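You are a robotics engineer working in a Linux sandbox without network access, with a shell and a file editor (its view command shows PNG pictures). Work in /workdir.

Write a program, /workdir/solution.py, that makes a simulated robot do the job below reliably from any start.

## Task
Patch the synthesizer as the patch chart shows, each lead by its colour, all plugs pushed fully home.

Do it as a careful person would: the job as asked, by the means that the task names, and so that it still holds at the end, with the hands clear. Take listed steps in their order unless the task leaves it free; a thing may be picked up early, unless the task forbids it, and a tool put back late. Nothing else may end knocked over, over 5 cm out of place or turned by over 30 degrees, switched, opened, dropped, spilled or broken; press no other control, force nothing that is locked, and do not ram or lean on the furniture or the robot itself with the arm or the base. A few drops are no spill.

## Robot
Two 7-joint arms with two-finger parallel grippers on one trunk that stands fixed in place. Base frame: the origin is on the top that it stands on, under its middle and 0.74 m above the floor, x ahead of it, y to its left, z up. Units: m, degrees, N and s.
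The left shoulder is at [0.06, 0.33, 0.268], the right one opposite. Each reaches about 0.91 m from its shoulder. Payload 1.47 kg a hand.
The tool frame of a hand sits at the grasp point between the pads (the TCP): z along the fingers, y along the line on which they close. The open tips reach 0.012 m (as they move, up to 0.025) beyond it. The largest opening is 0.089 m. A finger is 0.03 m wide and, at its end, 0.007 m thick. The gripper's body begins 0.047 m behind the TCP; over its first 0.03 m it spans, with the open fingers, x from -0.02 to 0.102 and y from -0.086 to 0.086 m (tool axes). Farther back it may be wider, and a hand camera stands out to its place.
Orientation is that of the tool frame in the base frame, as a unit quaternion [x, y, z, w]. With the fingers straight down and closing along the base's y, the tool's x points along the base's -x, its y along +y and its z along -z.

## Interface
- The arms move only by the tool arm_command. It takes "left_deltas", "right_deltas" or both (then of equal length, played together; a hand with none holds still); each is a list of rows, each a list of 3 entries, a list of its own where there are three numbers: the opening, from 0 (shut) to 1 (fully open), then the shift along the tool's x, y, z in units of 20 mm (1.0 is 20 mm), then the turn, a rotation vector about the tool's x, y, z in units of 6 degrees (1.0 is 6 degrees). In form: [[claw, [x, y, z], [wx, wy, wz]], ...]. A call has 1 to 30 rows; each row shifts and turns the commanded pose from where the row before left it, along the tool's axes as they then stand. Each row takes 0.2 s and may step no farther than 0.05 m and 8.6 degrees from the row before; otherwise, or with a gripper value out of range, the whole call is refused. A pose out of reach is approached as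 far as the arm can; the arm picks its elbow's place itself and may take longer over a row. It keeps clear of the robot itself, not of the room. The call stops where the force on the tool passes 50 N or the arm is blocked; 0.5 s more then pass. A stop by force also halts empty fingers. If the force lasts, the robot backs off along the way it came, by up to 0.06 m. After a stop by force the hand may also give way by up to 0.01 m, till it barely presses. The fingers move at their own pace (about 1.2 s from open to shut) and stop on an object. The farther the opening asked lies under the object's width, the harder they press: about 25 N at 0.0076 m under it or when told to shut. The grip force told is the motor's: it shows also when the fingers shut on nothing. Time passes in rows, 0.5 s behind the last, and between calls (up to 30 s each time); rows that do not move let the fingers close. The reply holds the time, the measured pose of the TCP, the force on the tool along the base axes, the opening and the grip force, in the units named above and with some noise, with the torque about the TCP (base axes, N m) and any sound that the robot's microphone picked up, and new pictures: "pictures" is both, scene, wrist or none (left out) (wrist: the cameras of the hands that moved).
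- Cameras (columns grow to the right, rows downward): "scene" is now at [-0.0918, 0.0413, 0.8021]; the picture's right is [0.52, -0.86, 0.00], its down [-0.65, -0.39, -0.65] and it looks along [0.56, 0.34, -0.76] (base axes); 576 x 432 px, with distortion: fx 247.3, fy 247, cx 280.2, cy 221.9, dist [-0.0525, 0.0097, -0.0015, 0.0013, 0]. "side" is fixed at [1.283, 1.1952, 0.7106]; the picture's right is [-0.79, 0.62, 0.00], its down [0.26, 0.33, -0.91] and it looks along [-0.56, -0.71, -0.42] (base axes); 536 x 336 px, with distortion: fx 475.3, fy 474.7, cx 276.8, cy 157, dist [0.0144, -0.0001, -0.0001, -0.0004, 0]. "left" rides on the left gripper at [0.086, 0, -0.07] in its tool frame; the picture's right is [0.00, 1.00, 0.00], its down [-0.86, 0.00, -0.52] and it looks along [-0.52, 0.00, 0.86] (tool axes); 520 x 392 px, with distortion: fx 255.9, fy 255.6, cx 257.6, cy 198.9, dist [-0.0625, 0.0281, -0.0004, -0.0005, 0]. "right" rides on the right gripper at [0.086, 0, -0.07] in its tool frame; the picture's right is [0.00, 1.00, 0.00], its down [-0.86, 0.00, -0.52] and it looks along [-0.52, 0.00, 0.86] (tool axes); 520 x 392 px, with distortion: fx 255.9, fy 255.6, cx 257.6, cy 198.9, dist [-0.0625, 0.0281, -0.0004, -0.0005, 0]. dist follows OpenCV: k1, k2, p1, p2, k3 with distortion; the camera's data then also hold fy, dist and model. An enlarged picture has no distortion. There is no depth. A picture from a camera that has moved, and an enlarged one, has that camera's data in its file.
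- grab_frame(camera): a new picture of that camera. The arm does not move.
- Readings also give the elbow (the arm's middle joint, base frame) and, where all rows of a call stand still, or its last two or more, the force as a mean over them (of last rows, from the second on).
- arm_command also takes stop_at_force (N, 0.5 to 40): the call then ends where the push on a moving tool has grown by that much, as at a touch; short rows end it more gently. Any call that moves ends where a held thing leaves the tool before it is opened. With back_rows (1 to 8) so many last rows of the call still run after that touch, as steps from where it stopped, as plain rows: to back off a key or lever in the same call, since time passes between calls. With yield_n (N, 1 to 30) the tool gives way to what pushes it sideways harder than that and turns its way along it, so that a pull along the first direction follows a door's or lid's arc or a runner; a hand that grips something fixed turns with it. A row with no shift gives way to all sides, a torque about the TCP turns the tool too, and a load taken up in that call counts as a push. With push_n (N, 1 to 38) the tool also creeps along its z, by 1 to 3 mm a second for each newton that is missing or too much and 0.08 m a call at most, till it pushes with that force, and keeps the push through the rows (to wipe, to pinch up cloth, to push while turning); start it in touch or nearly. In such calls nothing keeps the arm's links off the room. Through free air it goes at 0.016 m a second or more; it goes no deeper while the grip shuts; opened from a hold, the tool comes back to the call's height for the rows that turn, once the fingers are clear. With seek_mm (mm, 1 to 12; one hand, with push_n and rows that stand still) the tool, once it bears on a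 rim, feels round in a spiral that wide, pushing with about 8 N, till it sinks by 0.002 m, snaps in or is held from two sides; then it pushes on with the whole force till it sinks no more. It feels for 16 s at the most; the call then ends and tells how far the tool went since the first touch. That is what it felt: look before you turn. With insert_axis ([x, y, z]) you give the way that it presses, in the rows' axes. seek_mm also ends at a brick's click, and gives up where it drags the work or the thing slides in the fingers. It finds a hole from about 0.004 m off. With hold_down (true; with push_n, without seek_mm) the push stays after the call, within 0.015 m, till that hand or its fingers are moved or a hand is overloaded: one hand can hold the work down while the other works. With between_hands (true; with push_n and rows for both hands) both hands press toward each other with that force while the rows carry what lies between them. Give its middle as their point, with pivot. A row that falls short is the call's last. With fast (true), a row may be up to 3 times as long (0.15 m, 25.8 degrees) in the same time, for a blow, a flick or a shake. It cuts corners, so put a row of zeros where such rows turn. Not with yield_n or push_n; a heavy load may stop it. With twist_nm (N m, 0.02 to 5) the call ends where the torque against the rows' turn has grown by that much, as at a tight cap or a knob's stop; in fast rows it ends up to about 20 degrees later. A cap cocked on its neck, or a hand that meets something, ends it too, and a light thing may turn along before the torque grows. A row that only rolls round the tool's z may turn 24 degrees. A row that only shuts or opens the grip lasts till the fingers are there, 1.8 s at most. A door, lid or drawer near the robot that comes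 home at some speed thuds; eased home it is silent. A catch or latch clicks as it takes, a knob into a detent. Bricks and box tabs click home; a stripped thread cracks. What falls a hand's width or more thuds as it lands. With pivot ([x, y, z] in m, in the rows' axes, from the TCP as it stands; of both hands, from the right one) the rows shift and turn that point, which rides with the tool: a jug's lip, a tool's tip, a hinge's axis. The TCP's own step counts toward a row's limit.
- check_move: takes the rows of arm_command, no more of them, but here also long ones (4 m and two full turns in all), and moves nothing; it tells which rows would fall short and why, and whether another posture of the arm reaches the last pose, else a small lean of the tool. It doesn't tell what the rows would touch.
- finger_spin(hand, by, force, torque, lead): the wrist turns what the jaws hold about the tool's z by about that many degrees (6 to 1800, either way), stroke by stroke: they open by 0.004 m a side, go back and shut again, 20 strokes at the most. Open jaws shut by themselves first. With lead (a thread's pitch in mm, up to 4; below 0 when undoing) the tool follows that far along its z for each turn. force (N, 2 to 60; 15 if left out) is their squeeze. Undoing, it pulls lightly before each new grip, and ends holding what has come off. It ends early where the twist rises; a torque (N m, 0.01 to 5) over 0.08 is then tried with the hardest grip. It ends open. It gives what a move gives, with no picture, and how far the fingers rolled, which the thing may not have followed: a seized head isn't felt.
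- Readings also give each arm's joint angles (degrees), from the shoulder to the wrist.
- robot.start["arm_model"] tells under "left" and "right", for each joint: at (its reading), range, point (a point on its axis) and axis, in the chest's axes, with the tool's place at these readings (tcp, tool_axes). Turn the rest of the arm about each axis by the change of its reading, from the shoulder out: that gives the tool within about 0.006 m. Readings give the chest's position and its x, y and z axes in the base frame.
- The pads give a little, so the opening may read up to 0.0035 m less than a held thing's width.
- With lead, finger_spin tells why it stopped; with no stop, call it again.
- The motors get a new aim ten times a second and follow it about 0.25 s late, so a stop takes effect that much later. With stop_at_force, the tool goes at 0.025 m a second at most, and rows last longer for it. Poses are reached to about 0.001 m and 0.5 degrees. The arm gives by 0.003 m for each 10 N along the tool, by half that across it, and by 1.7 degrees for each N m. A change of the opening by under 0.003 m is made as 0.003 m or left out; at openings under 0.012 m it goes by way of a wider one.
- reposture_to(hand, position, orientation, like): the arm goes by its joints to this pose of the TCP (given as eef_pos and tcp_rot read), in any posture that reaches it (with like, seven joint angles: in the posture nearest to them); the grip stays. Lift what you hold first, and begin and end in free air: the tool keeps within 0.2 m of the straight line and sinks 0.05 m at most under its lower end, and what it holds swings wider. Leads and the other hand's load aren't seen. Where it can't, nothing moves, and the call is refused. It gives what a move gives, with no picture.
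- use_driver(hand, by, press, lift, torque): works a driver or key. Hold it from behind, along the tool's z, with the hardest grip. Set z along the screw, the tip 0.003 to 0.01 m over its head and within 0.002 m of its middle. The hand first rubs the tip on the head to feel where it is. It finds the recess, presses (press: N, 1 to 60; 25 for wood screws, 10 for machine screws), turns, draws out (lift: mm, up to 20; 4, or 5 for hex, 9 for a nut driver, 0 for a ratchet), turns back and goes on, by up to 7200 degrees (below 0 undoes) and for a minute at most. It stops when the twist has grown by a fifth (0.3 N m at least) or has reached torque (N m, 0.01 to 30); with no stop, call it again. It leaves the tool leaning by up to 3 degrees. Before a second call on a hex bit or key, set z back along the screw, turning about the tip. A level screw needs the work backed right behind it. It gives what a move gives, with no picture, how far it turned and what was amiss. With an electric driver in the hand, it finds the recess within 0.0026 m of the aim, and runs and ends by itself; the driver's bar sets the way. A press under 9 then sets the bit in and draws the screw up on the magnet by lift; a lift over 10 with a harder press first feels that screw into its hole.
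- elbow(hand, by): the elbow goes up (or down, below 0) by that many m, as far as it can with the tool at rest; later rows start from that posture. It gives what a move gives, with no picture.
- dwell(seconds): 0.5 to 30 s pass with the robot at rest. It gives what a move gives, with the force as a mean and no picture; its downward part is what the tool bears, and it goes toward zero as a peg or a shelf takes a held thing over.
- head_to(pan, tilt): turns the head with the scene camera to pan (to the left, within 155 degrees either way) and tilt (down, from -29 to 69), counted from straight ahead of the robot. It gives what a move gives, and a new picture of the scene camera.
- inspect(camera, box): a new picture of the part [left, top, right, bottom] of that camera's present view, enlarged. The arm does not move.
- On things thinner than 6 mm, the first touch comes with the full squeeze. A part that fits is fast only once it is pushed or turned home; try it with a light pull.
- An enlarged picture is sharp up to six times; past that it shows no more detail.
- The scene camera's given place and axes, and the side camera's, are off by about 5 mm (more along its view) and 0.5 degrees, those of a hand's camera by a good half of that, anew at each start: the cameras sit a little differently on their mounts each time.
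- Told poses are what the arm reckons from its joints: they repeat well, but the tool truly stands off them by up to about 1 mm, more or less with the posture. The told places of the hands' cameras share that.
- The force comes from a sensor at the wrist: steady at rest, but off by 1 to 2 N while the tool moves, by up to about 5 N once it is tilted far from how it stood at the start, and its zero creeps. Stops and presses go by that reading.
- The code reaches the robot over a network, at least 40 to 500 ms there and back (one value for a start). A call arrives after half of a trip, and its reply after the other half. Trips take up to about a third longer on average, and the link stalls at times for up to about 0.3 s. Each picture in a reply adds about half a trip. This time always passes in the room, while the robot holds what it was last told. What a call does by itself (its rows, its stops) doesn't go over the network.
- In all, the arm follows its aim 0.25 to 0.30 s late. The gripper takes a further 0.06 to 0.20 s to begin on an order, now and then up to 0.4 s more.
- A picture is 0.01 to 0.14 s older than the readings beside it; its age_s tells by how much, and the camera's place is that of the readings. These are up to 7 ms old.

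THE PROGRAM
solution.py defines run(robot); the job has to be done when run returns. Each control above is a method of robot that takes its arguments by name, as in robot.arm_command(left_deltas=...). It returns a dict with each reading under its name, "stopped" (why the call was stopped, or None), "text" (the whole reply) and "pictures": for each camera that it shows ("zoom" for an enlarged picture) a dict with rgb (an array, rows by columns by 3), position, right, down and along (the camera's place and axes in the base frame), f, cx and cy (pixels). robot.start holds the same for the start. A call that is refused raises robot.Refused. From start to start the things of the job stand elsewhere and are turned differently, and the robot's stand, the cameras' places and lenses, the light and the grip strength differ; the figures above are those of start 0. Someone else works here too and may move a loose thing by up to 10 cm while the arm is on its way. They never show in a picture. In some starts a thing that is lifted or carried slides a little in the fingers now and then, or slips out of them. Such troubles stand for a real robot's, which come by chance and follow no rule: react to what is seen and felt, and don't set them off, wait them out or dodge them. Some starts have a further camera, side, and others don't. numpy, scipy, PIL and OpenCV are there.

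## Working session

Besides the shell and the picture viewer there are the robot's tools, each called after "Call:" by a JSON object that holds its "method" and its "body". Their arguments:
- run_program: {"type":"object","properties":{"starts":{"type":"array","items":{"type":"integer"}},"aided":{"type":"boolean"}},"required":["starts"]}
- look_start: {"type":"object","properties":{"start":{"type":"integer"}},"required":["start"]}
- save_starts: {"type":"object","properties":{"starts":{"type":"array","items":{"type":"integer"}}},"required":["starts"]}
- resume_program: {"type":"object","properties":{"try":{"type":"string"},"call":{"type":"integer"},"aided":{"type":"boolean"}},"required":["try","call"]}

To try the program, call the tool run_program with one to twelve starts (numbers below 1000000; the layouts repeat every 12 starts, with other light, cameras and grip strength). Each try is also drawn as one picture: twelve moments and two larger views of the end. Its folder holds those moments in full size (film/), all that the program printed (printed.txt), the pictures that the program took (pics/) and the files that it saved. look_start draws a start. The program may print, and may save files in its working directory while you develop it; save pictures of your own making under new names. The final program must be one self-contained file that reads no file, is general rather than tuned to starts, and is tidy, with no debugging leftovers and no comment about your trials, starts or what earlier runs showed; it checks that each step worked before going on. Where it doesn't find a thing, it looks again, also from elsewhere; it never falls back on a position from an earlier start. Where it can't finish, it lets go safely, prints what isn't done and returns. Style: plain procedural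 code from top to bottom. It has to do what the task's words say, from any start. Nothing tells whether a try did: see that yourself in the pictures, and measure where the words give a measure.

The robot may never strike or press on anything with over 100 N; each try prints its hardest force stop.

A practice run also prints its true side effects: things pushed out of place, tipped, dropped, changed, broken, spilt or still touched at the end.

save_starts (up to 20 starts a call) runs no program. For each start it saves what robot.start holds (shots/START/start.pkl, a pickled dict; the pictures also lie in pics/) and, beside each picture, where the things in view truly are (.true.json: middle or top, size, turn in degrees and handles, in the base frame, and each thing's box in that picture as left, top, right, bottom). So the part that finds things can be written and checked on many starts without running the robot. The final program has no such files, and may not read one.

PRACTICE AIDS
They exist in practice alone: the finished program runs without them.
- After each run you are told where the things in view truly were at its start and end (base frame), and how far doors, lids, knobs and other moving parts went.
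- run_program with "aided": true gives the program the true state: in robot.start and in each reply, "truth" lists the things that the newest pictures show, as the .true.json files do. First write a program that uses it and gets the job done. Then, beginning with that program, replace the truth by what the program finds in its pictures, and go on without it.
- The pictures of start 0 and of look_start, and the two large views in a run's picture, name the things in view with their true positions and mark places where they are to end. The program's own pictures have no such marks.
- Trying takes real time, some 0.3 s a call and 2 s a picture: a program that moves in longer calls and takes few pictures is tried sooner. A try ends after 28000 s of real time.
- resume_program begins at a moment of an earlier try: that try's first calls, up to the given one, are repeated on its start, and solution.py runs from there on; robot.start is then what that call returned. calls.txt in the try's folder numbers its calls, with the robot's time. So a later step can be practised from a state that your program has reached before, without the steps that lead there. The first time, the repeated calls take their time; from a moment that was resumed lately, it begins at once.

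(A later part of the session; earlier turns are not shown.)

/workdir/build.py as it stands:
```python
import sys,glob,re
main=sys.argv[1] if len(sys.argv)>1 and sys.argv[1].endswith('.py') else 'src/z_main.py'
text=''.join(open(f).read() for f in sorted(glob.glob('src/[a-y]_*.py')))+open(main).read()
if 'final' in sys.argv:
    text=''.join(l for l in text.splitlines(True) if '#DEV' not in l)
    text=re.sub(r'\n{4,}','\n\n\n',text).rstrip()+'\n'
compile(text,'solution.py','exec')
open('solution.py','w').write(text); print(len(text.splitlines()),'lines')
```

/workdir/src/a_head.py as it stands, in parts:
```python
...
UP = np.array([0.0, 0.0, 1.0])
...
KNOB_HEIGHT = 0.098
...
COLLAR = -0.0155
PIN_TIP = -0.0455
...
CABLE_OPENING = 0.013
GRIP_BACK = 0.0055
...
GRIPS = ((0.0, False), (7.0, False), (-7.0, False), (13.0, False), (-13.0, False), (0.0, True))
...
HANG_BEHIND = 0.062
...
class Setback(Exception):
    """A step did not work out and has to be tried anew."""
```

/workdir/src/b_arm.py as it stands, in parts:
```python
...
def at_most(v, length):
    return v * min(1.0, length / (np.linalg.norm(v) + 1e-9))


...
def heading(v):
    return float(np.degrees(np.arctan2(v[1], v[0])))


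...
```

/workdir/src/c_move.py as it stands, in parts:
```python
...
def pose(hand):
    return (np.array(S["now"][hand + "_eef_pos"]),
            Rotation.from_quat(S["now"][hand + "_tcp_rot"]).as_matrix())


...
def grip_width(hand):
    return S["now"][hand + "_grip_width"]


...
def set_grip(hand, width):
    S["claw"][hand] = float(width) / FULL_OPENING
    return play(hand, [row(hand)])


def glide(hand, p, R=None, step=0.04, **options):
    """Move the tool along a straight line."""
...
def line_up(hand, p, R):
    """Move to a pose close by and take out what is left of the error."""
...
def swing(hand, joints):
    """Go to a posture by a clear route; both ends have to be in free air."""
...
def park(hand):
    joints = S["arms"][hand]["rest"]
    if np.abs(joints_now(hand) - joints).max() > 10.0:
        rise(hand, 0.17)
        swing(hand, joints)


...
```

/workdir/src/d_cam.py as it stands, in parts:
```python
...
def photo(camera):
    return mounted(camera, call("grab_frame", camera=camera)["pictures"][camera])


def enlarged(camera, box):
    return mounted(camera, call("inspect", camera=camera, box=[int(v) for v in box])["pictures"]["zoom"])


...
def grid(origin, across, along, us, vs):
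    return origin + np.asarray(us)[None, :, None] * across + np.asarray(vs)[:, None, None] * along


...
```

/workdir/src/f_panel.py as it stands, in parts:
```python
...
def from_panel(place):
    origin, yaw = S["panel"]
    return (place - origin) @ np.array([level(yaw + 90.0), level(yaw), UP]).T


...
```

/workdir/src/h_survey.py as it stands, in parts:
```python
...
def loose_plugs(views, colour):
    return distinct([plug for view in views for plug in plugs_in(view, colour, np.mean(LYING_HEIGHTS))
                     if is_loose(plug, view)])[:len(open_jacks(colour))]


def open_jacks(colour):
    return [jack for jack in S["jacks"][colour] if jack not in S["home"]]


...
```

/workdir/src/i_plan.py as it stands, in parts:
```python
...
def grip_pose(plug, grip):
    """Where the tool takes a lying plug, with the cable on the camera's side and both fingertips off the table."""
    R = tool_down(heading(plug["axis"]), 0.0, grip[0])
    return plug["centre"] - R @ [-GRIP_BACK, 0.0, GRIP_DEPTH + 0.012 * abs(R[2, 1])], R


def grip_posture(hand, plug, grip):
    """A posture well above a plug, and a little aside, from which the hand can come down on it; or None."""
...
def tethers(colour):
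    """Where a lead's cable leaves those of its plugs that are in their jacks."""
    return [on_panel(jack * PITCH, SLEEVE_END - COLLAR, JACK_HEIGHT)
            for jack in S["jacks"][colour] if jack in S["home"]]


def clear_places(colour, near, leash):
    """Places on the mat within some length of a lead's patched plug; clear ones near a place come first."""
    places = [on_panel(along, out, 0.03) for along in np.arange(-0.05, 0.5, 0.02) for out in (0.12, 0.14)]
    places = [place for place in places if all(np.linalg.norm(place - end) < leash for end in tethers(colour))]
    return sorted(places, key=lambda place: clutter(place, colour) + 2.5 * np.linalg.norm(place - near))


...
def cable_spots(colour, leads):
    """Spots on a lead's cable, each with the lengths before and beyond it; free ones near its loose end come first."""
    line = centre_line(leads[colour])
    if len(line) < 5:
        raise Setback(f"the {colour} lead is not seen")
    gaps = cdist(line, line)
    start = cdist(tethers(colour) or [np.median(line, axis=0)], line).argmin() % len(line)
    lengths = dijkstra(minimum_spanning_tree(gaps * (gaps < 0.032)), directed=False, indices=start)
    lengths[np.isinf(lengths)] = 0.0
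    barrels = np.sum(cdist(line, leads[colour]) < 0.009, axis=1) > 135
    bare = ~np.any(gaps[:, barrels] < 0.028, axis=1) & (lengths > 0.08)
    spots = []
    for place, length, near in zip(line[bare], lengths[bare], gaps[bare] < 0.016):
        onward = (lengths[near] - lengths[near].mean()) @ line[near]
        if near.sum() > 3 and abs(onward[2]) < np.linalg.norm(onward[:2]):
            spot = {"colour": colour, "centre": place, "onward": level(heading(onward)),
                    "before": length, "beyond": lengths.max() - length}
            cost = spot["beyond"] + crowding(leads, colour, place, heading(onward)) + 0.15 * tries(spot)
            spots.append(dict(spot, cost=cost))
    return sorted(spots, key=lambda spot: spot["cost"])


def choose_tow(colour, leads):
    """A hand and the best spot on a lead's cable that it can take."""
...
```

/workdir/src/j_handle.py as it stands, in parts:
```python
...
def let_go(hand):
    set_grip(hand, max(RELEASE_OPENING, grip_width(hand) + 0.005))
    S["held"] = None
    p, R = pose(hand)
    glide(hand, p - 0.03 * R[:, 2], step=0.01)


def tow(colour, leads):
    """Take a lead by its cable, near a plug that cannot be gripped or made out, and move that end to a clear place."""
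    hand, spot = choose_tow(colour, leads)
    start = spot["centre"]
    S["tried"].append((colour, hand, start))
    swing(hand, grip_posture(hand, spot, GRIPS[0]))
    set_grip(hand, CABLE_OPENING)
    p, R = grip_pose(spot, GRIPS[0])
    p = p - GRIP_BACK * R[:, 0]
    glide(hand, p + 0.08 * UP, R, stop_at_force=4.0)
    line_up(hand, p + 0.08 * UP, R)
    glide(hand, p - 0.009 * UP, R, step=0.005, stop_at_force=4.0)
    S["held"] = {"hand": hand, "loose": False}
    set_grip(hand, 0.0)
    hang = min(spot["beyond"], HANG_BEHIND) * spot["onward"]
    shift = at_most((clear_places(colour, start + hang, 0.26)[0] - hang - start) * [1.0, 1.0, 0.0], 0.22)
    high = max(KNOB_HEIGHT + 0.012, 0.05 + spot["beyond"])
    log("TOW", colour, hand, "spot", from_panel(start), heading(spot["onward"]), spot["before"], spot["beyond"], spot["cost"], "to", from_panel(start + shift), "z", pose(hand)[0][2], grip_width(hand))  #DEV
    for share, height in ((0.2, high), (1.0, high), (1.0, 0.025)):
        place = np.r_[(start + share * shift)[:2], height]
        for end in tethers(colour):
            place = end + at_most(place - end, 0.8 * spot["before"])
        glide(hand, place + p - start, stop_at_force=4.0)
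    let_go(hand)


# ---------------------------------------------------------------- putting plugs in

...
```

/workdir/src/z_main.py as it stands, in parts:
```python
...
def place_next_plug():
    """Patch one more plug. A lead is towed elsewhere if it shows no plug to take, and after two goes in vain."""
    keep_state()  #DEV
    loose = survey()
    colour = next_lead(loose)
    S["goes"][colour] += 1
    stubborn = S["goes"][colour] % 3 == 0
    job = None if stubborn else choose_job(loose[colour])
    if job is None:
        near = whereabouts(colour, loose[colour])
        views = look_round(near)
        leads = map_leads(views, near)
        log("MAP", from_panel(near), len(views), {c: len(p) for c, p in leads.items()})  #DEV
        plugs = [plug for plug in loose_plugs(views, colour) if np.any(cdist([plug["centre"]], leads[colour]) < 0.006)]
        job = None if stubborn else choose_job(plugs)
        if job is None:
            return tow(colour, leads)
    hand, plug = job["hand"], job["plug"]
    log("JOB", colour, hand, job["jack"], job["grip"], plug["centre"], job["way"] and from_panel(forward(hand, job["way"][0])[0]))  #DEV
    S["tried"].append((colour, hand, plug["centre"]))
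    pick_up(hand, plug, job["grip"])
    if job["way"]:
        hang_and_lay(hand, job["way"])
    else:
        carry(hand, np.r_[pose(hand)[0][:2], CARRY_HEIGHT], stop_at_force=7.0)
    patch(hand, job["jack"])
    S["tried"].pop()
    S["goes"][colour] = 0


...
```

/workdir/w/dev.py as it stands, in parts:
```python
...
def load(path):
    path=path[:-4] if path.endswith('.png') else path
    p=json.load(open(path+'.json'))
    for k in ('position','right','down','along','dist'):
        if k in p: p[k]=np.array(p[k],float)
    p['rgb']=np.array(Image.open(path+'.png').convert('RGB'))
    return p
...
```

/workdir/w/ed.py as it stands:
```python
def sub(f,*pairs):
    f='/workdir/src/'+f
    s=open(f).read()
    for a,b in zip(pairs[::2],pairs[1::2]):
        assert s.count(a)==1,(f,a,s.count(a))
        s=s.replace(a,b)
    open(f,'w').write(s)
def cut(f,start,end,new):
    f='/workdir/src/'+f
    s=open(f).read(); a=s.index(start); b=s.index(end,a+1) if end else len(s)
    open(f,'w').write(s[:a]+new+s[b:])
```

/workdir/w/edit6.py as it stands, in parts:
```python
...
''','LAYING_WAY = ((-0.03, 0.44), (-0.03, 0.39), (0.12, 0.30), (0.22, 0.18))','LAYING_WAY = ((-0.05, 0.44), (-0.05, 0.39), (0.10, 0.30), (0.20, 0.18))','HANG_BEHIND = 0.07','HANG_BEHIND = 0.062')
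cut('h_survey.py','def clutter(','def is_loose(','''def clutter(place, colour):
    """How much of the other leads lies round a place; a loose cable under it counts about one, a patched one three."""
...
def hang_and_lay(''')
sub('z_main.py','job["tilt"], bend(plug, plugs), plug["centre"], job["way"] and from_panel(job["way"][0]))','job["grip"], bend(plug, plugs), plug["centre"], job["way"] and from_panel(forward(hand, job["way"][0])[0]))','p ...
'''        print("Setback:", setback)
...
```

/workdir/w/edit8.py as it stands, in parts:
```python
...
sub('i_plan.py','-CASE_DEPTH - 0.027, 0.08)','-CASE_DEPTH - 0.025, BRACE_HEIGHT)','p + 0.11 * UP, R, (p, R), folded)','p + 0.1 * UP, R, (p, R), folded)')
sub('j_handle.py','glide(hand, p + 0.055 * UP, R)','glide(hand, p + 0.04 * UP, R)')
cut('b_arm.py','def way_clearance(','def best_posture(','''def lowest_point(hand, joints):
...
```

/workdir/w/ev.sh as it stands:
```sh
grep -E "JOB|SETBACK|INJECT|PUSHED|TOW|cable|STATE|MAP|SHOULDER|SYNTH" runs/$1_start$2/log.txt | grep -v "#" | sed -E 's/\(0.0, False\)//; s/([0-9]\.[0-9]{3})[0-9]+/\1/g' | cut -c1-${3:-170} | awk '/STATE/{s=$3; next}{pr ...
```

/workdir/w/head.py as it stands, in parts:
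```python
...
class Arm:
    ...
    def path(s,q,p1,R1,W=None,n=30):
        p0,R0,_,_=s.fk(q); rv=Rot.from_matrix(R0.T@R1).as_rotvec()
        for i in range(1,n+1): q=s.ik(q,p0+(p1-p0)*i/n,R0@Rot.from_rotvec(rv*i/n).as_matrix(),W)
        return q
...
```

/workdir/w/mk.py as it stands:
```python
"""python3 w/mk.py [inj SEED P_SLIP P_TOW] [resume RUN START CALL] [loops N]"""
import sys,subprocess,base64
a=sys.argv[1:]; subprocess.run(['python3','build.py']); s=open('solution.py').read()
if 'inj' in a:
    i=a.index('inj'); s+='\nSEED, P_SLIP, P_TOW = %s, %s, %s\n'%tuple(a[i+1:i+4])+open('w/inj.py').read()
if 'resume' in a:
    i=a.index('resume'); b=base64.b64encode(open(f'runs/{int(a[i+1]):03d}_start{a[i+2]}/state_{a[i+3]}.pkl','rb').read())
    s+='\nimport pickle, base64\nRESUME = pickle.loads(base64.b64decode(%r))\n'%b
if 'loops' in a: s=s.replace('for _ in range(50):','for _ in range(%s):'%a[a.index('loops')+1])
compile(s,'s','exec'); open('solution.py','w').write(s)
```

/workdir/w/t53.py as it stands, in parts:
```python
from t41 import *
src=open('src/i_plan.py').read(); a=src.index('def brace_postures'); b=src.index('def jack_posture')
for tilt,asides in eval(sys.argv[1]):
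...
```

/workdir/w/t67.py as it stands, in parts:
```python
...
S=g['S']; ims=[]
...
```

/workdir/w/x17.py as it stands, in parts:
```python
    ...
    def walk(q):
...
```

```bash
cd /workdir && python3 - <<'E'
import sys; sys.path.insert(0,'w')
from ed import sub,cut
cut('j_handle.py','def tow(colour, leads):','# ---------------------------------------------------------------- putting plugs in','''def take_cable(colour, leads):
    """Shut a hand on a lead's cable, at one spot after another till it holds; the hand, its place and the spot."""
    for _ in range(3):
        hand, spot = choose_tow(colour, leads)
        S["tried"].append((colour, hand, spot["centre"]))
        swing(hand, grip_posture(hand, spot, GRIPS[0]))
        set_grip(hand, CABLE_OPENING)
        p, R = grip_pose(spot, GRIPS[0])
        p = p - GRIP_BACK * R[:, 0]
        glide(hand, p + 0.08 * UP, R, stop_at_force=4.0)
        line_up(hand, p + 0.08 * UP, R)
        glide(hand, p - 0.009 * UP, R, step=0.005, stop_at_force=4.0)
        S["held"] = {"hand": hand, "loose": False}
        set_grip(hand, 0.0)
        log("TOW", colour, hand, "spot", from_panel(spot["centre"]), heading(spot["onward"]), spot["before"], spot["beyond"], spot["cost"], "z", pose(hand)[0][2], grip_width(hand))  #DEV
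        if grip_width(hand) > 0.001:
            return hand, p, spot
        let_go(hand)
        park(hand)
    raise Setback(f"the {colour} cable is not in the fingers")


def tow(colour, leads):
    """Take a lead by its cable, near a plug that cannot be gripped or made out, and move that end to a clear place."""
    hand, p, spot = take_cable(colour, leads)
    start = spot["centre"]
    hang = min(spot["beyond"], HANG_BEHIND) * spot["onward"]
    shift = at_most((clear_places(colour, start + hang, 0.26)[0] - hang - start) * [1.0, 1.0, 0.0], 0.22)
    high = max(KNOB_HEIGHT + 0.012, 0.05 + spot["beyond"])
    log("TOW to", from_panel(start + shift))  #DEV
    for share, height in ((0.2, high), (1.0, high), (1.0, 0.025)):
        place = np.r_[(start + share * shift)[:2], height]
        for end in tethers(colour):
            place = end + at_most(place - end, 0.8 * spot["before"])
        glide(hand, place + p - start, stop_at_force=4.0)
        photo("scene"), enlarged("scene", [200, 150, 380, 285])  #DEV
    let_go(hand)


''')
sub('h_survey.py','''def open_jacks(colour):''','''def pin_places(views):
    """Places that fill the bare pins of the loose plugs in some views."""
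    lengths, widths = np.arange(PIN_TIP, COLLAR, 0.001), (-0.003, 0.0, 0.003)
    return np.reshape([grid(plug["centre"], plug["axis"], np.cross(UP, plug["axis"]), lengths, widths)
                       for colour in COLOURS if open_jacks(colour) for plug in loose_plugs(views, colour)], (-1, 3))


def open_jacks(colour):''')
sub('z_main.py','return tow(colour, leads)','return tow(colour, dict(leads, pins=pin_places(views)))')
E
sed -i 's/S.clear(); S.update(pickle.load(open(f,.rb.))); S\[.tried.\]=\[\]/&; S["home"]={5:"green"}/; s/leads=g\[.map_leads.\](V,near);/leads=dict(g["map_leads"](V,near),pins=g["pin_places"](V)); L=g["centre_line"](leads["green"]); print(len(leads["pins"])\/90,"largest gaps",np.sort(g["minimum_spanning_tree"](g["cdist"](L,L)).data)[-4:]);/' w/t67.py; python3 w/t67.py; for s in 200004 310103; do grep -nE "grab_frame|inspect" runs/037_start$s/calls.txt | awk '$1~/^(1[6-9][0-9]|2[0-9][0-9]):/{split($1,a,":"); printf "%s%s ",a[2],substr($4,1,1)}'; echo; done
```

```text
8.0 largest gaps [0.0107 0.0126 0.0232 0.0243]
200004 {5: 'green'} plug [array([0.349, 0.129, 0.013])] near [0.261 0.101 0.   ]
   spot [0.248 0.148 0.017] before 0.233 beyond 0.133 cost 0.133
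   spot [0.243 0.151 0.017] before 0.227 beyond 0.139 cost 0.139
   spot [0.252 0.147 0.017] before 0.237 beyond 0.129 cost 0.140
   spot [0.237 0.155 0.017] before 0.220 beyond 0.146 cost 0.146
   target [0.25 0.12 0.03] end now [0.305 0.123 0.017]
8.0 largest gaps [0.0118 0.0132 0.0235 0.0254]
200004 {5: 'green'} plug [array([0.35 , 0.129, 0.013])] near [0.26  0.101 0.   ]
   spot [0.248 0.148 0.018] before 0.233 beyond 0.124 cost 0.124
   spot [0.243 0.151 0.017] before 0.228 beyond 0.130 cost 0.130
   spot [0.241 0.152 0.017] before 0.226 beyond 0.131 cost 0.131
   spot [0.233 0.157 0.017] before 0.216 beyond 0.141 cost 0.141
   target [0.25 0.12 0.03] end now [0.305 0.125 0.018]
8.0 largest gaps [0.0097 0.0205 0.0218 0.0328]
310103 {5: 'green'} plug [array([0.337, 0.123, 0.013])] near [0.251 0.101 0.   ]
   spot [0.257 0.166 0.014] before 0.249 beyond 0.009 cost 0.009
   spot [0.256 0.166 0.014] before 0.248 beyond 0.010 cost 0.010
   spot [0.254 0.167 0.013] before 0.246 beyond 0.012 cost 0.012
   spot [0.249 0.169 0.013] before 0.241 beyond 0.017 cost 0.017
   target [0.25 0.14 0.03] end now [0.265 0.162 0.014]
7.0 largest gaps [0.0091 0.0091 0.0178 0.0219]
310103 {5: 'green'} plug [array([0.333, 0.118, 0.013])] near [0.247 0.1   0.   ]
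   spot [0.28  0.148 0.014] before 0.276 beyond 0.097 cost 0.097
   spot [0.277 0.15  0.014] before 0.272 beyond 0.100 cost 0.100
   spot [0.277 0.15  0.014] before 0.272 beyond 0.101 cost 0.101
   spot [0.273 0.153 0.014] before 0.268 beyond 0.105 cost 0.105
   target [0.23 0.14 0.03] end now [0.33  0.112 0.014]
162g 163i 165g 166i 173g 174i 175i 176i 177g 178g 181g 183g 185g 187g 189g 207g 208i 209i 210i 211g 212g 216g 217i 219g 220i 228g 229i 230i 231i 232g 233g 237g 238i 240g 241i 249g 250i 251i 252i 253g 254g 257g 259g 261g 263g 265g 282g 283i 284i 285i 286g 287g 291g 292i 294g 295i 
160i 169g 170i 171i 172i 173g 174g 177g 179g 181g 183g 185g 203g 204i 205i 206i 207g 208g 211g 212i 214g 215i 222g 223i 224i 225i 226g 227g 231g 232i 234g 235i 244g 245i 246i 247i 248g 249g 252g 254g 256g 258g 260g 277g 278i 279i 280i 281g 282g 285g 286i 288g 289i 296g 297i 298i 299i 
```

```bash
cd /workdir && python3 - <<'E'
import sys,pickle,glob,numpy as np; sys.path.insert(0,'w')
from ed import sub
sub('i_plan.py','gaps * (gaps < 0.032)','gaps * (gaps < 0.04)')
for st,call,goes in ((200004,172,2),(310103,168,2),(310103,243,5)):
    S=pickle.load(open(f'runs/038_start{st}/state_125.pkl','rb'))
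    S['home']={5:'green'}; S['goes']['green']=goes; S['calls']=call; S['tried']=[]
    pickle.dump(S,open(f'runs/037_start{st}/state_{call}.pkl','wb'))
E
python3 w/mk.py resume 37 200004 172 loops 2
```

```text
1792 lines
```

Call:
{"method": "resume_program", "body": {"try": "037_start200004", "call": 172, "aided": true}}

```text
start 200004: the program ran to its end; ended at 392 s after 124 calls; force stops 0; side effects: none; picture: runs/039_start200004/film.png
truly, at the start (base frame, m): red patch lead middle [0.441, 0.655, 0.003]; red patch plug middle [0.497, 0.558, 0.007], turned -8.0 degrees; red patch plug middle [0.464, 0.545, 0.007], turned -150.0 degrees; yellow patch lead middle [0.617, -0.027, 0.015]; yellow patch plug middle [0.638, -0.137, 0.019], turned -7.0 degrees; yellow patch plug middle [0.602, -0.138, 0.019], turned -167.0 degrees; blue patch lead middle [0.612, 0.293, 0.015]; blue patch plug middle [0.632, 0.183, 0.019], turned -14.0 degrees; blue patch plug middle [0.596, 0.182, 0.019], turned -145.0 degrees; green patch lead middle [0.536, 0.292, 0.015]; green patch plug middle [0.557, 0.181, 0.019], turned -13.0 degrees; green patch plug middle [0.521, 0.18, 0.019], turned -160.0 degrees; orange patch plug middle [0.239, 0.475, 0.007], turned 2.0 degrees; purple patch lead middle [0.542, -0.028, 0.015]; purple patch plug middle [0.563, -0.139, 0.019], turned -7.0 degrees; purple patch plug middle [0.527, -0.14, 0.019], turned -167.0 degrees
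truly, at the end (base frame, m): red patch lead middle [0.441, 0.655, 0.003]; red patch plug middle [0.497, 0.558, 0.007], turned -8.0 degrees; red patch plug middle [0.464, 0.545, 0.007], turned -150.0 degrees; yellow patch lead middle [0.617, -0.027, 0.015]; yellow patch plug middle [0.638, -0.137, 0.019], turned -26.0 degrees; yellow patch plug middle [0.602, -0.138, 0.019], turned -158.0 degrees; blue patch lead middle [0.612, 0.294, 0.015]; blue patch plug middle [0.632, 0.183, 0.019], turned -129.0 degrees; blue patch plug middle [0.595, 0.182, 0.019], turned -17.0 degrees; green patch lead middle [0.562, 0.073, 0.037]; green patch plug middle [0.455, 0.044, 0.048], turned 100.0 degrees; green patch plug middle [0.454, 0.112, 0.048], turned -89.0 degrees; orange patch lead middle [0.2, 0.58, 0.003]; orange patch plug middle [0.239, 0.475, 0.007], turned 2.0 degrees; purple patch lead middle [0.542, -0.028, 0.015]; purple patch plug middle [0.563, -0.139, 0.019], turned -13.0 degrees
Not done: no red plug is in jack 1; no red plug is in jack 3; no orange plug is in jack 7; no orange plug is in jack 11; no yellow plug is in jack 2; no yellow plug is in jack 9; no blue plug is in jack 4; no blue plug is in jack 5; no purple plug is in jack 10; no purple plug is in jack 12.
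```

```bash
cd /workdir && bash w/ev.sh 039 200004; grep " loose green" runs/039_start200004/log.txt; python3 w/mk.py resume 37 310103 243 loops 2
```

```text
[172]  249.9 MAP [0.260, 0.101, 0.0] 5 {'red': 0, 'orange': 0, 'yellow': 772, 'green': 1577, 'blue': 975, 'purple': 163}
 270.3 TOW green left spot [0.247, 0.148, 0.017] 115.200 0.233 0.136 0.136 z 0.037 0.002
 270.3 TOW to [0.193, 0.145, 0.017]
[208]  295.2 JOB green left 7  [0.545, 0.158, 0.013] None
 373.3 PUSHED True 0.076 17.113
 227.3 loose green [(0.35, 0.129, -87, 3.3)]
 295.2 loose green [(0.282, 0.096, -56, 3.5)]
1792 lines
```

Call:
{"method": "resume_program", "body": {"try": "037_start310103", "call": 243, "aided": true}}

```text
start 310103: the program ran to its end; ended at 453 s after 127 calls; force stops 0; side effects: none; picture: runs/040_start310103/film.png
truly, at the start (base frame, m): red patch lead middle [0.45, 0.545, 0.003]; red patch plug middle [0.467, 0.434, 0.007], turned -29.0 degrees; red patch plug middle [0.431, 0.435, 0.007], turned -172.0 degrees; yellow patch lead middle [0.612, -0.136, 0.015]; yellow patch plug middle [0.63, -0.247, 0.019], turned -8.0 degrees; yellow patch plug middle [0.594, -0.247, 0.019], turned -169.0 degrees; blue patch lead middle [0.613, 0.185, 0.015]; blue patch plug middle [0.631, 0.073, 0.019], turned -15.0 degrees; blue patch plug middle [0.595, 0.073, 0.019], turned -146.0 degrees; green patch lead middle [0.538, 0.185, 0.015]; green patch plug middle [0.556, 0.073, 0.019], turned -14.0 degrees; green patch plug middle [0.52, 0.074, 0.019], turned -161.0 degrees; orange patch lead middle [0.204, 0.523, 0.003]; orange patch plug middle [0.272, 0.433, 0.007], turned 19.0 degrees; orange patch plug middle [0.24, 0.417, 0.007], turned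 -140.0 degrees; purple patch lead middle [0.537, -0.136, 0.015]
truly, at the end (base frame, m): red patch lead middle [0.45, 0.545, 0.003]; red patch plug middle [0.467, 0.434, 0.007], turned -29.0 degrees; red patch plug middle [0.431, 0.435, 0.007], turned -172.0 degrees; yellow patch lead middle [0.612, -0.136, 0.015]; yellow patch plug middle [0.63, -0.247, 0.019], turned -47.0 degrees; yellow patch plug middle [0.594, -0.246, 0.019], turned -149.0 degrees; blue patch lead middle [0.555, 0.165, 0.015]; blue patch plug middle [0.632, 0.073, 0.019], turned 24.0 degrees; blue patch plug middle [0.564, 0.053, 0.019], turned 17.0 degrees; green patch lead middle [0.559, -0.035, 0.028]; green patch plug middle [0.451, -0.061, 0.048], turned -127.0 degrees; green patch plug middle [0.451, 0.007, 0.048], turned -91.0 degrees; orange patch lead middle [0.204, 0.523, 0.003]; orange patch plug middle [0.272, 0.433, 0.007], turned 19.0 degrees; orange patch plug middle [0.24, 0.417, 0.007], turned -140.0 degrees; purple patch lead middle [0.537, -0.136, 0.015]
Not done: no red plug is in jack 1; no red plug is in jack 3; no orange plug is in jack 7; no orange plug is in jack 11; no yellow plug is in jack 2; no yellow plug is in jack 9; no blue plug is in jack 4; no blue plug is in jack 5; no purple plug is in jack 10; no purple plug is in jack 12.
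```

```bash
cd /workdir; bash w/ev.sh 040 310103; grep " loose green" runs/040_start310103/log.txt; python3 w/mk.py resume 37 310103 168 loops 2
```

```text
[243]  312.8 MAP [0.247, 0.1, 0.0] 5 {'red': 0, 'orange': 0, 'yellow': 607, 'green': 2271, 'blue': 1518, 'purple': 677}
 333.7 TOW green left spot [0.280, 0.147, 0.013] 125.070 0.283 0.122 0.122 z 0.037 0.003
 333.7 TOW to [0.179, 0.175, 0.013]
[279]  360.2 JOB green left 7  [0.603, 0.005, 0.013] None
 436.5 PUSHED True -0.013 16.801
 294.5 loose green [(0.333, 0.118, -57, 3.5)]
 360.2 loose green [(0.236, 0.156, -56, 3.5)]
1792 lines
```

Call:
{"method": "resume_program", "body": {"try": "037_start310103", "call": 168, "aided": true}}

```text
start 310103: the program ran to its end; ended at 354 s after 125 calls; force stops 0; side effects: none; picture: runs/041_start310103/film.png
truly, at the start (base frame, m): red patch lead middle [0.45, 0.545, 0.003]; red patch plug middle [0.467, 0.434, 0.007], turned -29.0 degrees; red patch plug middle [0.431, 0.435, 0.007], turned -172.0 degrees; yellow patch lead middle [0.612, -0.136, 0.015]; yellow patch plug middle [0.63, -0.247, 0.019], turned -8.0 degrees; yellow patch plug middle [0.594, -0.247, 0.019], turned -169.0 degrees; blue patch lead middle [0.613, 0.185, 0.015]; blue patch plug middle [0.631, 0.073, 0.019], turned -15.0 degrees; blue patch plug middle [0.595, 0.073, 0.019], turned -146.0 degrees; green patch lead middle [0.538, 0.185, 0.015]; green patch plug middle [0.556, 0.073, 0.019], turned -14.0 degrees; green patch plug middle [0.52, 0.074, 0.019], turned -161.0 degrees; orange patch lead middle [0.204, 0.523, 0.003]; orange patch plug middle [0.272, 0.433, 0.007], turned 19.0 degrees; orange patch plug middle [0.24, 0.417, 0.007], turned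 -140.0 degrees; purple patch lead middle [0.537, -0.136, 0.015]
truly, at the end (base frame, m): red patch lead middle [0.45, 0.545, 0.003]; red patch plug middle [0.467, 0.434, 0.007], turned -29.0 degrees; red patch plug middle [0.431, 0.435, 0.007], turned -172.0 degrees; yellow patch lead middle [0.612, -0.136, 0.015]; yellow patch plug middle [0.63, -0.247, 0.019], turned -129.0 degrees; yellow patch plug middle [0.594, -0.247, 0.019], turned -148.0 degrees; blue patch lead middle [0.613, 0.185, 0.015]; blue patch plug middle [0.631, 0.073, 0.019], turned -150.0 degrees; blue patch plug middle [0.606, 0.075, 0.019], turned -141.0 degrees; green patch lead middle [0.559, -0.028, 0.031]; green patch plug middle [0.451, -0.061, 0.048], turned -151.0 degrees; green patch plug middle [0.451, 0.007, 0.048], turned -91.0 degrees; orange patch lead middle [0.204, 0.523, 0.003]; orange patch plug middle [0.272, 0.433, 0.007], turned 19.0 degrees; orange patch plug middle [0.24, 0.417, 0.007], turned -140.0 degrees; purple patch lead middle [0.537, -0.136, 0.015]
Not done: no red plug is in jack 1; no red plug is in jack 3; no orange plug is in jack 7; no orange plug is in jack 11; no yellow plug is in jack 2; no yellow plug is in jack 9; no blue plug is in jack 4; no blue plug is in jack 5; no purple plug is in jack 10; no purple plug is in jack 12.
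```

```bash
cd /workdir; bash w/ev.sh 041 310103; python3 build.py final && diff w/final_v2.py solution.py; echo "DEV/debug lines:"; grep -cE "DEV|log\(|trace\(|open\(|pickle|truth|RESUME" solution.py; echo "long lines:"; awk 'length>120' solution.py | wc -l; python3 - <<'E'
import ast,builtins,re
s=open('/workdir/solution.py').read(); t=ast.parse(s)
top={n.name for n in t.body if isinstance(n,(ast.FunctionDef,ast.ClassDef))}|{x.id for n in t.body if isinstance(n,ast.Assign) for x in n.targets}
print('unused:',[n for n in top if len(re.findall(r'\b'+n+r'\b',s))<2])
stored={n.id for n in ast.walk(t) if isinstance(n,ast.Name) and isinstance(n.ctx,ast.Store)}|{a.arg for a in ast.walk(t) if isinstance(a,ast.arg)}|{n.name for n in ast.walk(t) if isinstance(n,(ast.FunctionDef,ast.ClassDef,ast.ExceptHandler))}|{(a.asname or a.name) for n in ast.walk(t) if isinstance(n,(ast.Import,ast.ImportFrom)) for a in n.names}
print('undefined:',{n.id for n in ast.walk(t) if isinstance(n,ast.Name)}-stored-set(dir(builtins)))
E
cp solution.py w/final_v3.py
```

```text
[168]  218.9 MAP [0.25, 0.100, 0.0] 5 {'red': 0, 'orange': 0, 'yellow': 636, 'green': 2146, 'blue': 1279, 'purple': 632}
 242.2 TOW green left spot [0.255, 0.166, 0.013] 116.439 0.249 0.119 0.119 z 0.037 0.003
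 242.2 TOW to [0.194, 0.147, 0.013]
[206]  265.7 JOB green left 7  [0.572, 0.050, 0.013] None
 336.4 PUSHED True -0.301 16.799
1739 lines
1023a1024,1030
> def pin_places(views):
>     """Places that fill the bare pins of the loose plugs in some views."""
>     lengths, widths = np.arange(PIN_TIP, COLLAR, 0.001), (-0.003, 0.0, 0.003)
>     return np.reshape([grid(plug["centre"], plug["axis"], np.cross(UP, plug["axis"]), lengths, widths)
>                        for colour in COLOURS if open_jacks(colour) for plug in loose_plugs(views, colour)], (-1, 3))
> 
> 
1253c1260
<     lengths = dijkstra(minimum_spanning_tree(gaps * (gaps < 0.032)), directed=False, indices=start)
---
>     lengths = dijkstra(minimum_spanning_tree(gaps * (gaps < 0.04)), directed=False, indices=start)
1420a1428,1448
> def take_cable(colour, leads):
>     """Shut a hand on a lead's cable, at one spot after another till it holds; the hand, its place and the spot."""
>     for _ in range(3):
>         hand, spot = choose_tow(colour, leads)
>         S["tried"].append((colour, hand, spot["centre"]))
>         swing(hand, grip_posture(hand, spot, GRIPS[0]))
>         set_grip(hand, CABLE_OPENING)
>         p, R = grip_pose(spot, GRIPS[0])
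>         p = p - GRIP_BACK * R[:, 0]
>         glide(hand, p + 0.08 * UP, R, stop_at_force=4.0)
>         line_up(hand, p + 0.08 * UP, R)
>         glide(hand, p - 0.009 * UP, R, step=0.005, stop_at_force=4.0)
>         S["held"] = {"hand": hand, "loose": False}
>         set_grip(hand, 0.0)
>         if grip_width(hand) > 0.001:
>             return hand, p, spot
>         let_go(hand)
>         park(hand)
>     raise Setback(f"the {colour} cable is not in the fingers")
> 
> 
1423c1451
<     hand, spot = choose_tow(colour, leads)
---
>     hand, p, spot = take_cable(colour, leads)
1425,1434d1452
<     S["tried"].append((colour, hand, start))
<     swing(hand, grip_posture(hand, spot, GRIPS[0]))
<     set_grip(hand, CABLE_OPENING)
<     p, R = grip_pose(spot, GRIPS[0])
<     p = p - GRIP_BACK * R[:, 0]
<     glide(hand, p + 0.08 * UP, R, stop_at_force=4.0)
<     line_up(hand, p + 0.08 * UP, R)
<     glide(hand, p - 0.009 * UP, R, step=0.005, stop_at_force=4.0)
<     S["held"] = {"hand": hand, "loose": False}
<     set_grip(hand, 0.0)
1646c1664
<             return tow(colour, leads)
---
>             return tow(colour, dict(leads, pins=pin_places(views)))
DEV/debug lines:
0
long lines:
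0
unused: ['run']
undefined: set()
```

```bash
cd /workdir && python3 w/mk.py resume 37 200004 172 loops 1 && printf '\ndef pin_places(views):\n    return np.reshape([], (-1, 3))\n' >> solution.py
```

```text
1792 lines
```

Call:
{"method": "resume_program", "body": {"try": "037_start200004", "call": 172, "aided": true}}

```text
start 200004: the program ran to its end; ended at 334 s after 62 calls; force stops 0; side effects: none; picture: runs/042_start200004/film.png
truly, at the start (base frame, m): red patch lead middle [0.441, 0.655, 0.003]; red patch plug middle [0.497, 0.558, 0.007], turned -8.0 degrees; red patch plug middle [0.464, 0.545, 0.007], turned -150.0 degrees; yellow patch lead middle [0.617, -0.027, 0.015]; yellow patch plug middle [0.638, -0.137, 0.019], turned -7.0 degrees; yellow patch plug middle [0.602, -0.138, 0.019], turned -167.0 degrees; blue patch lead middle [0.612, 0.293, 0.015]; blue patch plug middle [0.632, 0.183, 0.019], turned -14.0 degrees; blue patch plug middle [0.596, 0.182, 0.019], turned -145.0 degrees; green patch lead middle [0.536, 0.292, 0.015]; green patch plug middle [0.557, 0.181, 0.019], turned -13.0 degrees; green patch plug middle [0.521, 0.18, 0.019], turned -160.0 degrees; orange patch plug middle [0.239, 0.475, 0.007], turned 2.0 degrees; purple patch lead middle [0.542, -0.028, 0.015]; purple patch plug middle [0.563, -0.139, 0.019], turned -7.0 degrees; purple patch plug middle [0.527, -0.14, 0.019], turned -167.0 degrees
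truly, at the end (base frame, m): red patch lead middle [0.441, 0.655, 0.003]; red patch plug middle [0.497, 0.558, 0.007], turned -8.0 degrees; red patch plug middle [0.464, 0.545, 0.007], turned -150.0 degrees; yellow patch lead middle [0.618, -0.027, 0.015]; yellow patch plug middle [0.638, -0.137, 0.019], turned -17.0 degrees; yellow patch plug middle [0.602, -0.138, 0.019], turned -108.0 degrees; blue patch lead middle [0.611, 0.294, 0.015]; blue patch plug middle [0.632, 0.183, 0.019], turned -169.0 degrees; blue patch plug middle [0.596, 0.182, 0.019], turned -165.0 degrees; green patch lead middle [0.579, 0.048, 0.034]; green patch plug middle [0.455, 0.044, 0.048], turned 93.0 degrees; green patch plug middle [0.537, 0.168, 0.019], turned -144.0 degrees; orange patch lead middle [0.2, 0.58, 0.003]; orange patch plug middle [0.239, 0.475, 0.007], turned 2.0 degrees; purple patch lead middle [0.542, -0.028, 0.015]; purple patch plug middle [0.563, -0.139, 0.019], turned -11.0 degrees
Not done: no red plug is in jack 1; no red plug is in jack 3; no orange plug is in jack 7; no orange plug is in jack 11; no yellow plug is in jack 2; no yellow plug is in jack 9; no green plug is in jack 8; no blue plug is in jack 4; no blue plug is in jack 5; no purple plug is in jack 10; no purple plug is in jack 12.
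```

```bash
cd /workdir && cp w/final_v3.py solution.py; bash w/ev.sh 042 200004
```

```text
[172]  249.8 MAP [0.260, 0.101, 0.0] 5 {'red': 0, 'orange': 0, 'yellow': 761, 'green': 1582, 'blue': 980, 'purple': 179}
 268.4 TOW green left spot [0.282, 0.136, 0.015] 106.944 0.271 0.105 0.105 z 0.050 0.0
 289.8 TOW green left spot [0.266, 0.141, 0.016] 109.219 0.254 0.122 0.122 z 0.044 0.0
 308.9 TOW green left spot [0.247, 0.148, 0.017] 115.193 0.234 0.142 0.142 z 0.036 0.002
 308.9 TOW to [0.193, 0.145, 0.017]
```

```bash
cd /workdir && cmp solution.py w/final_v3.py && echo "solution.py is the clean build"
```

```text
solution.py is the clean build
```

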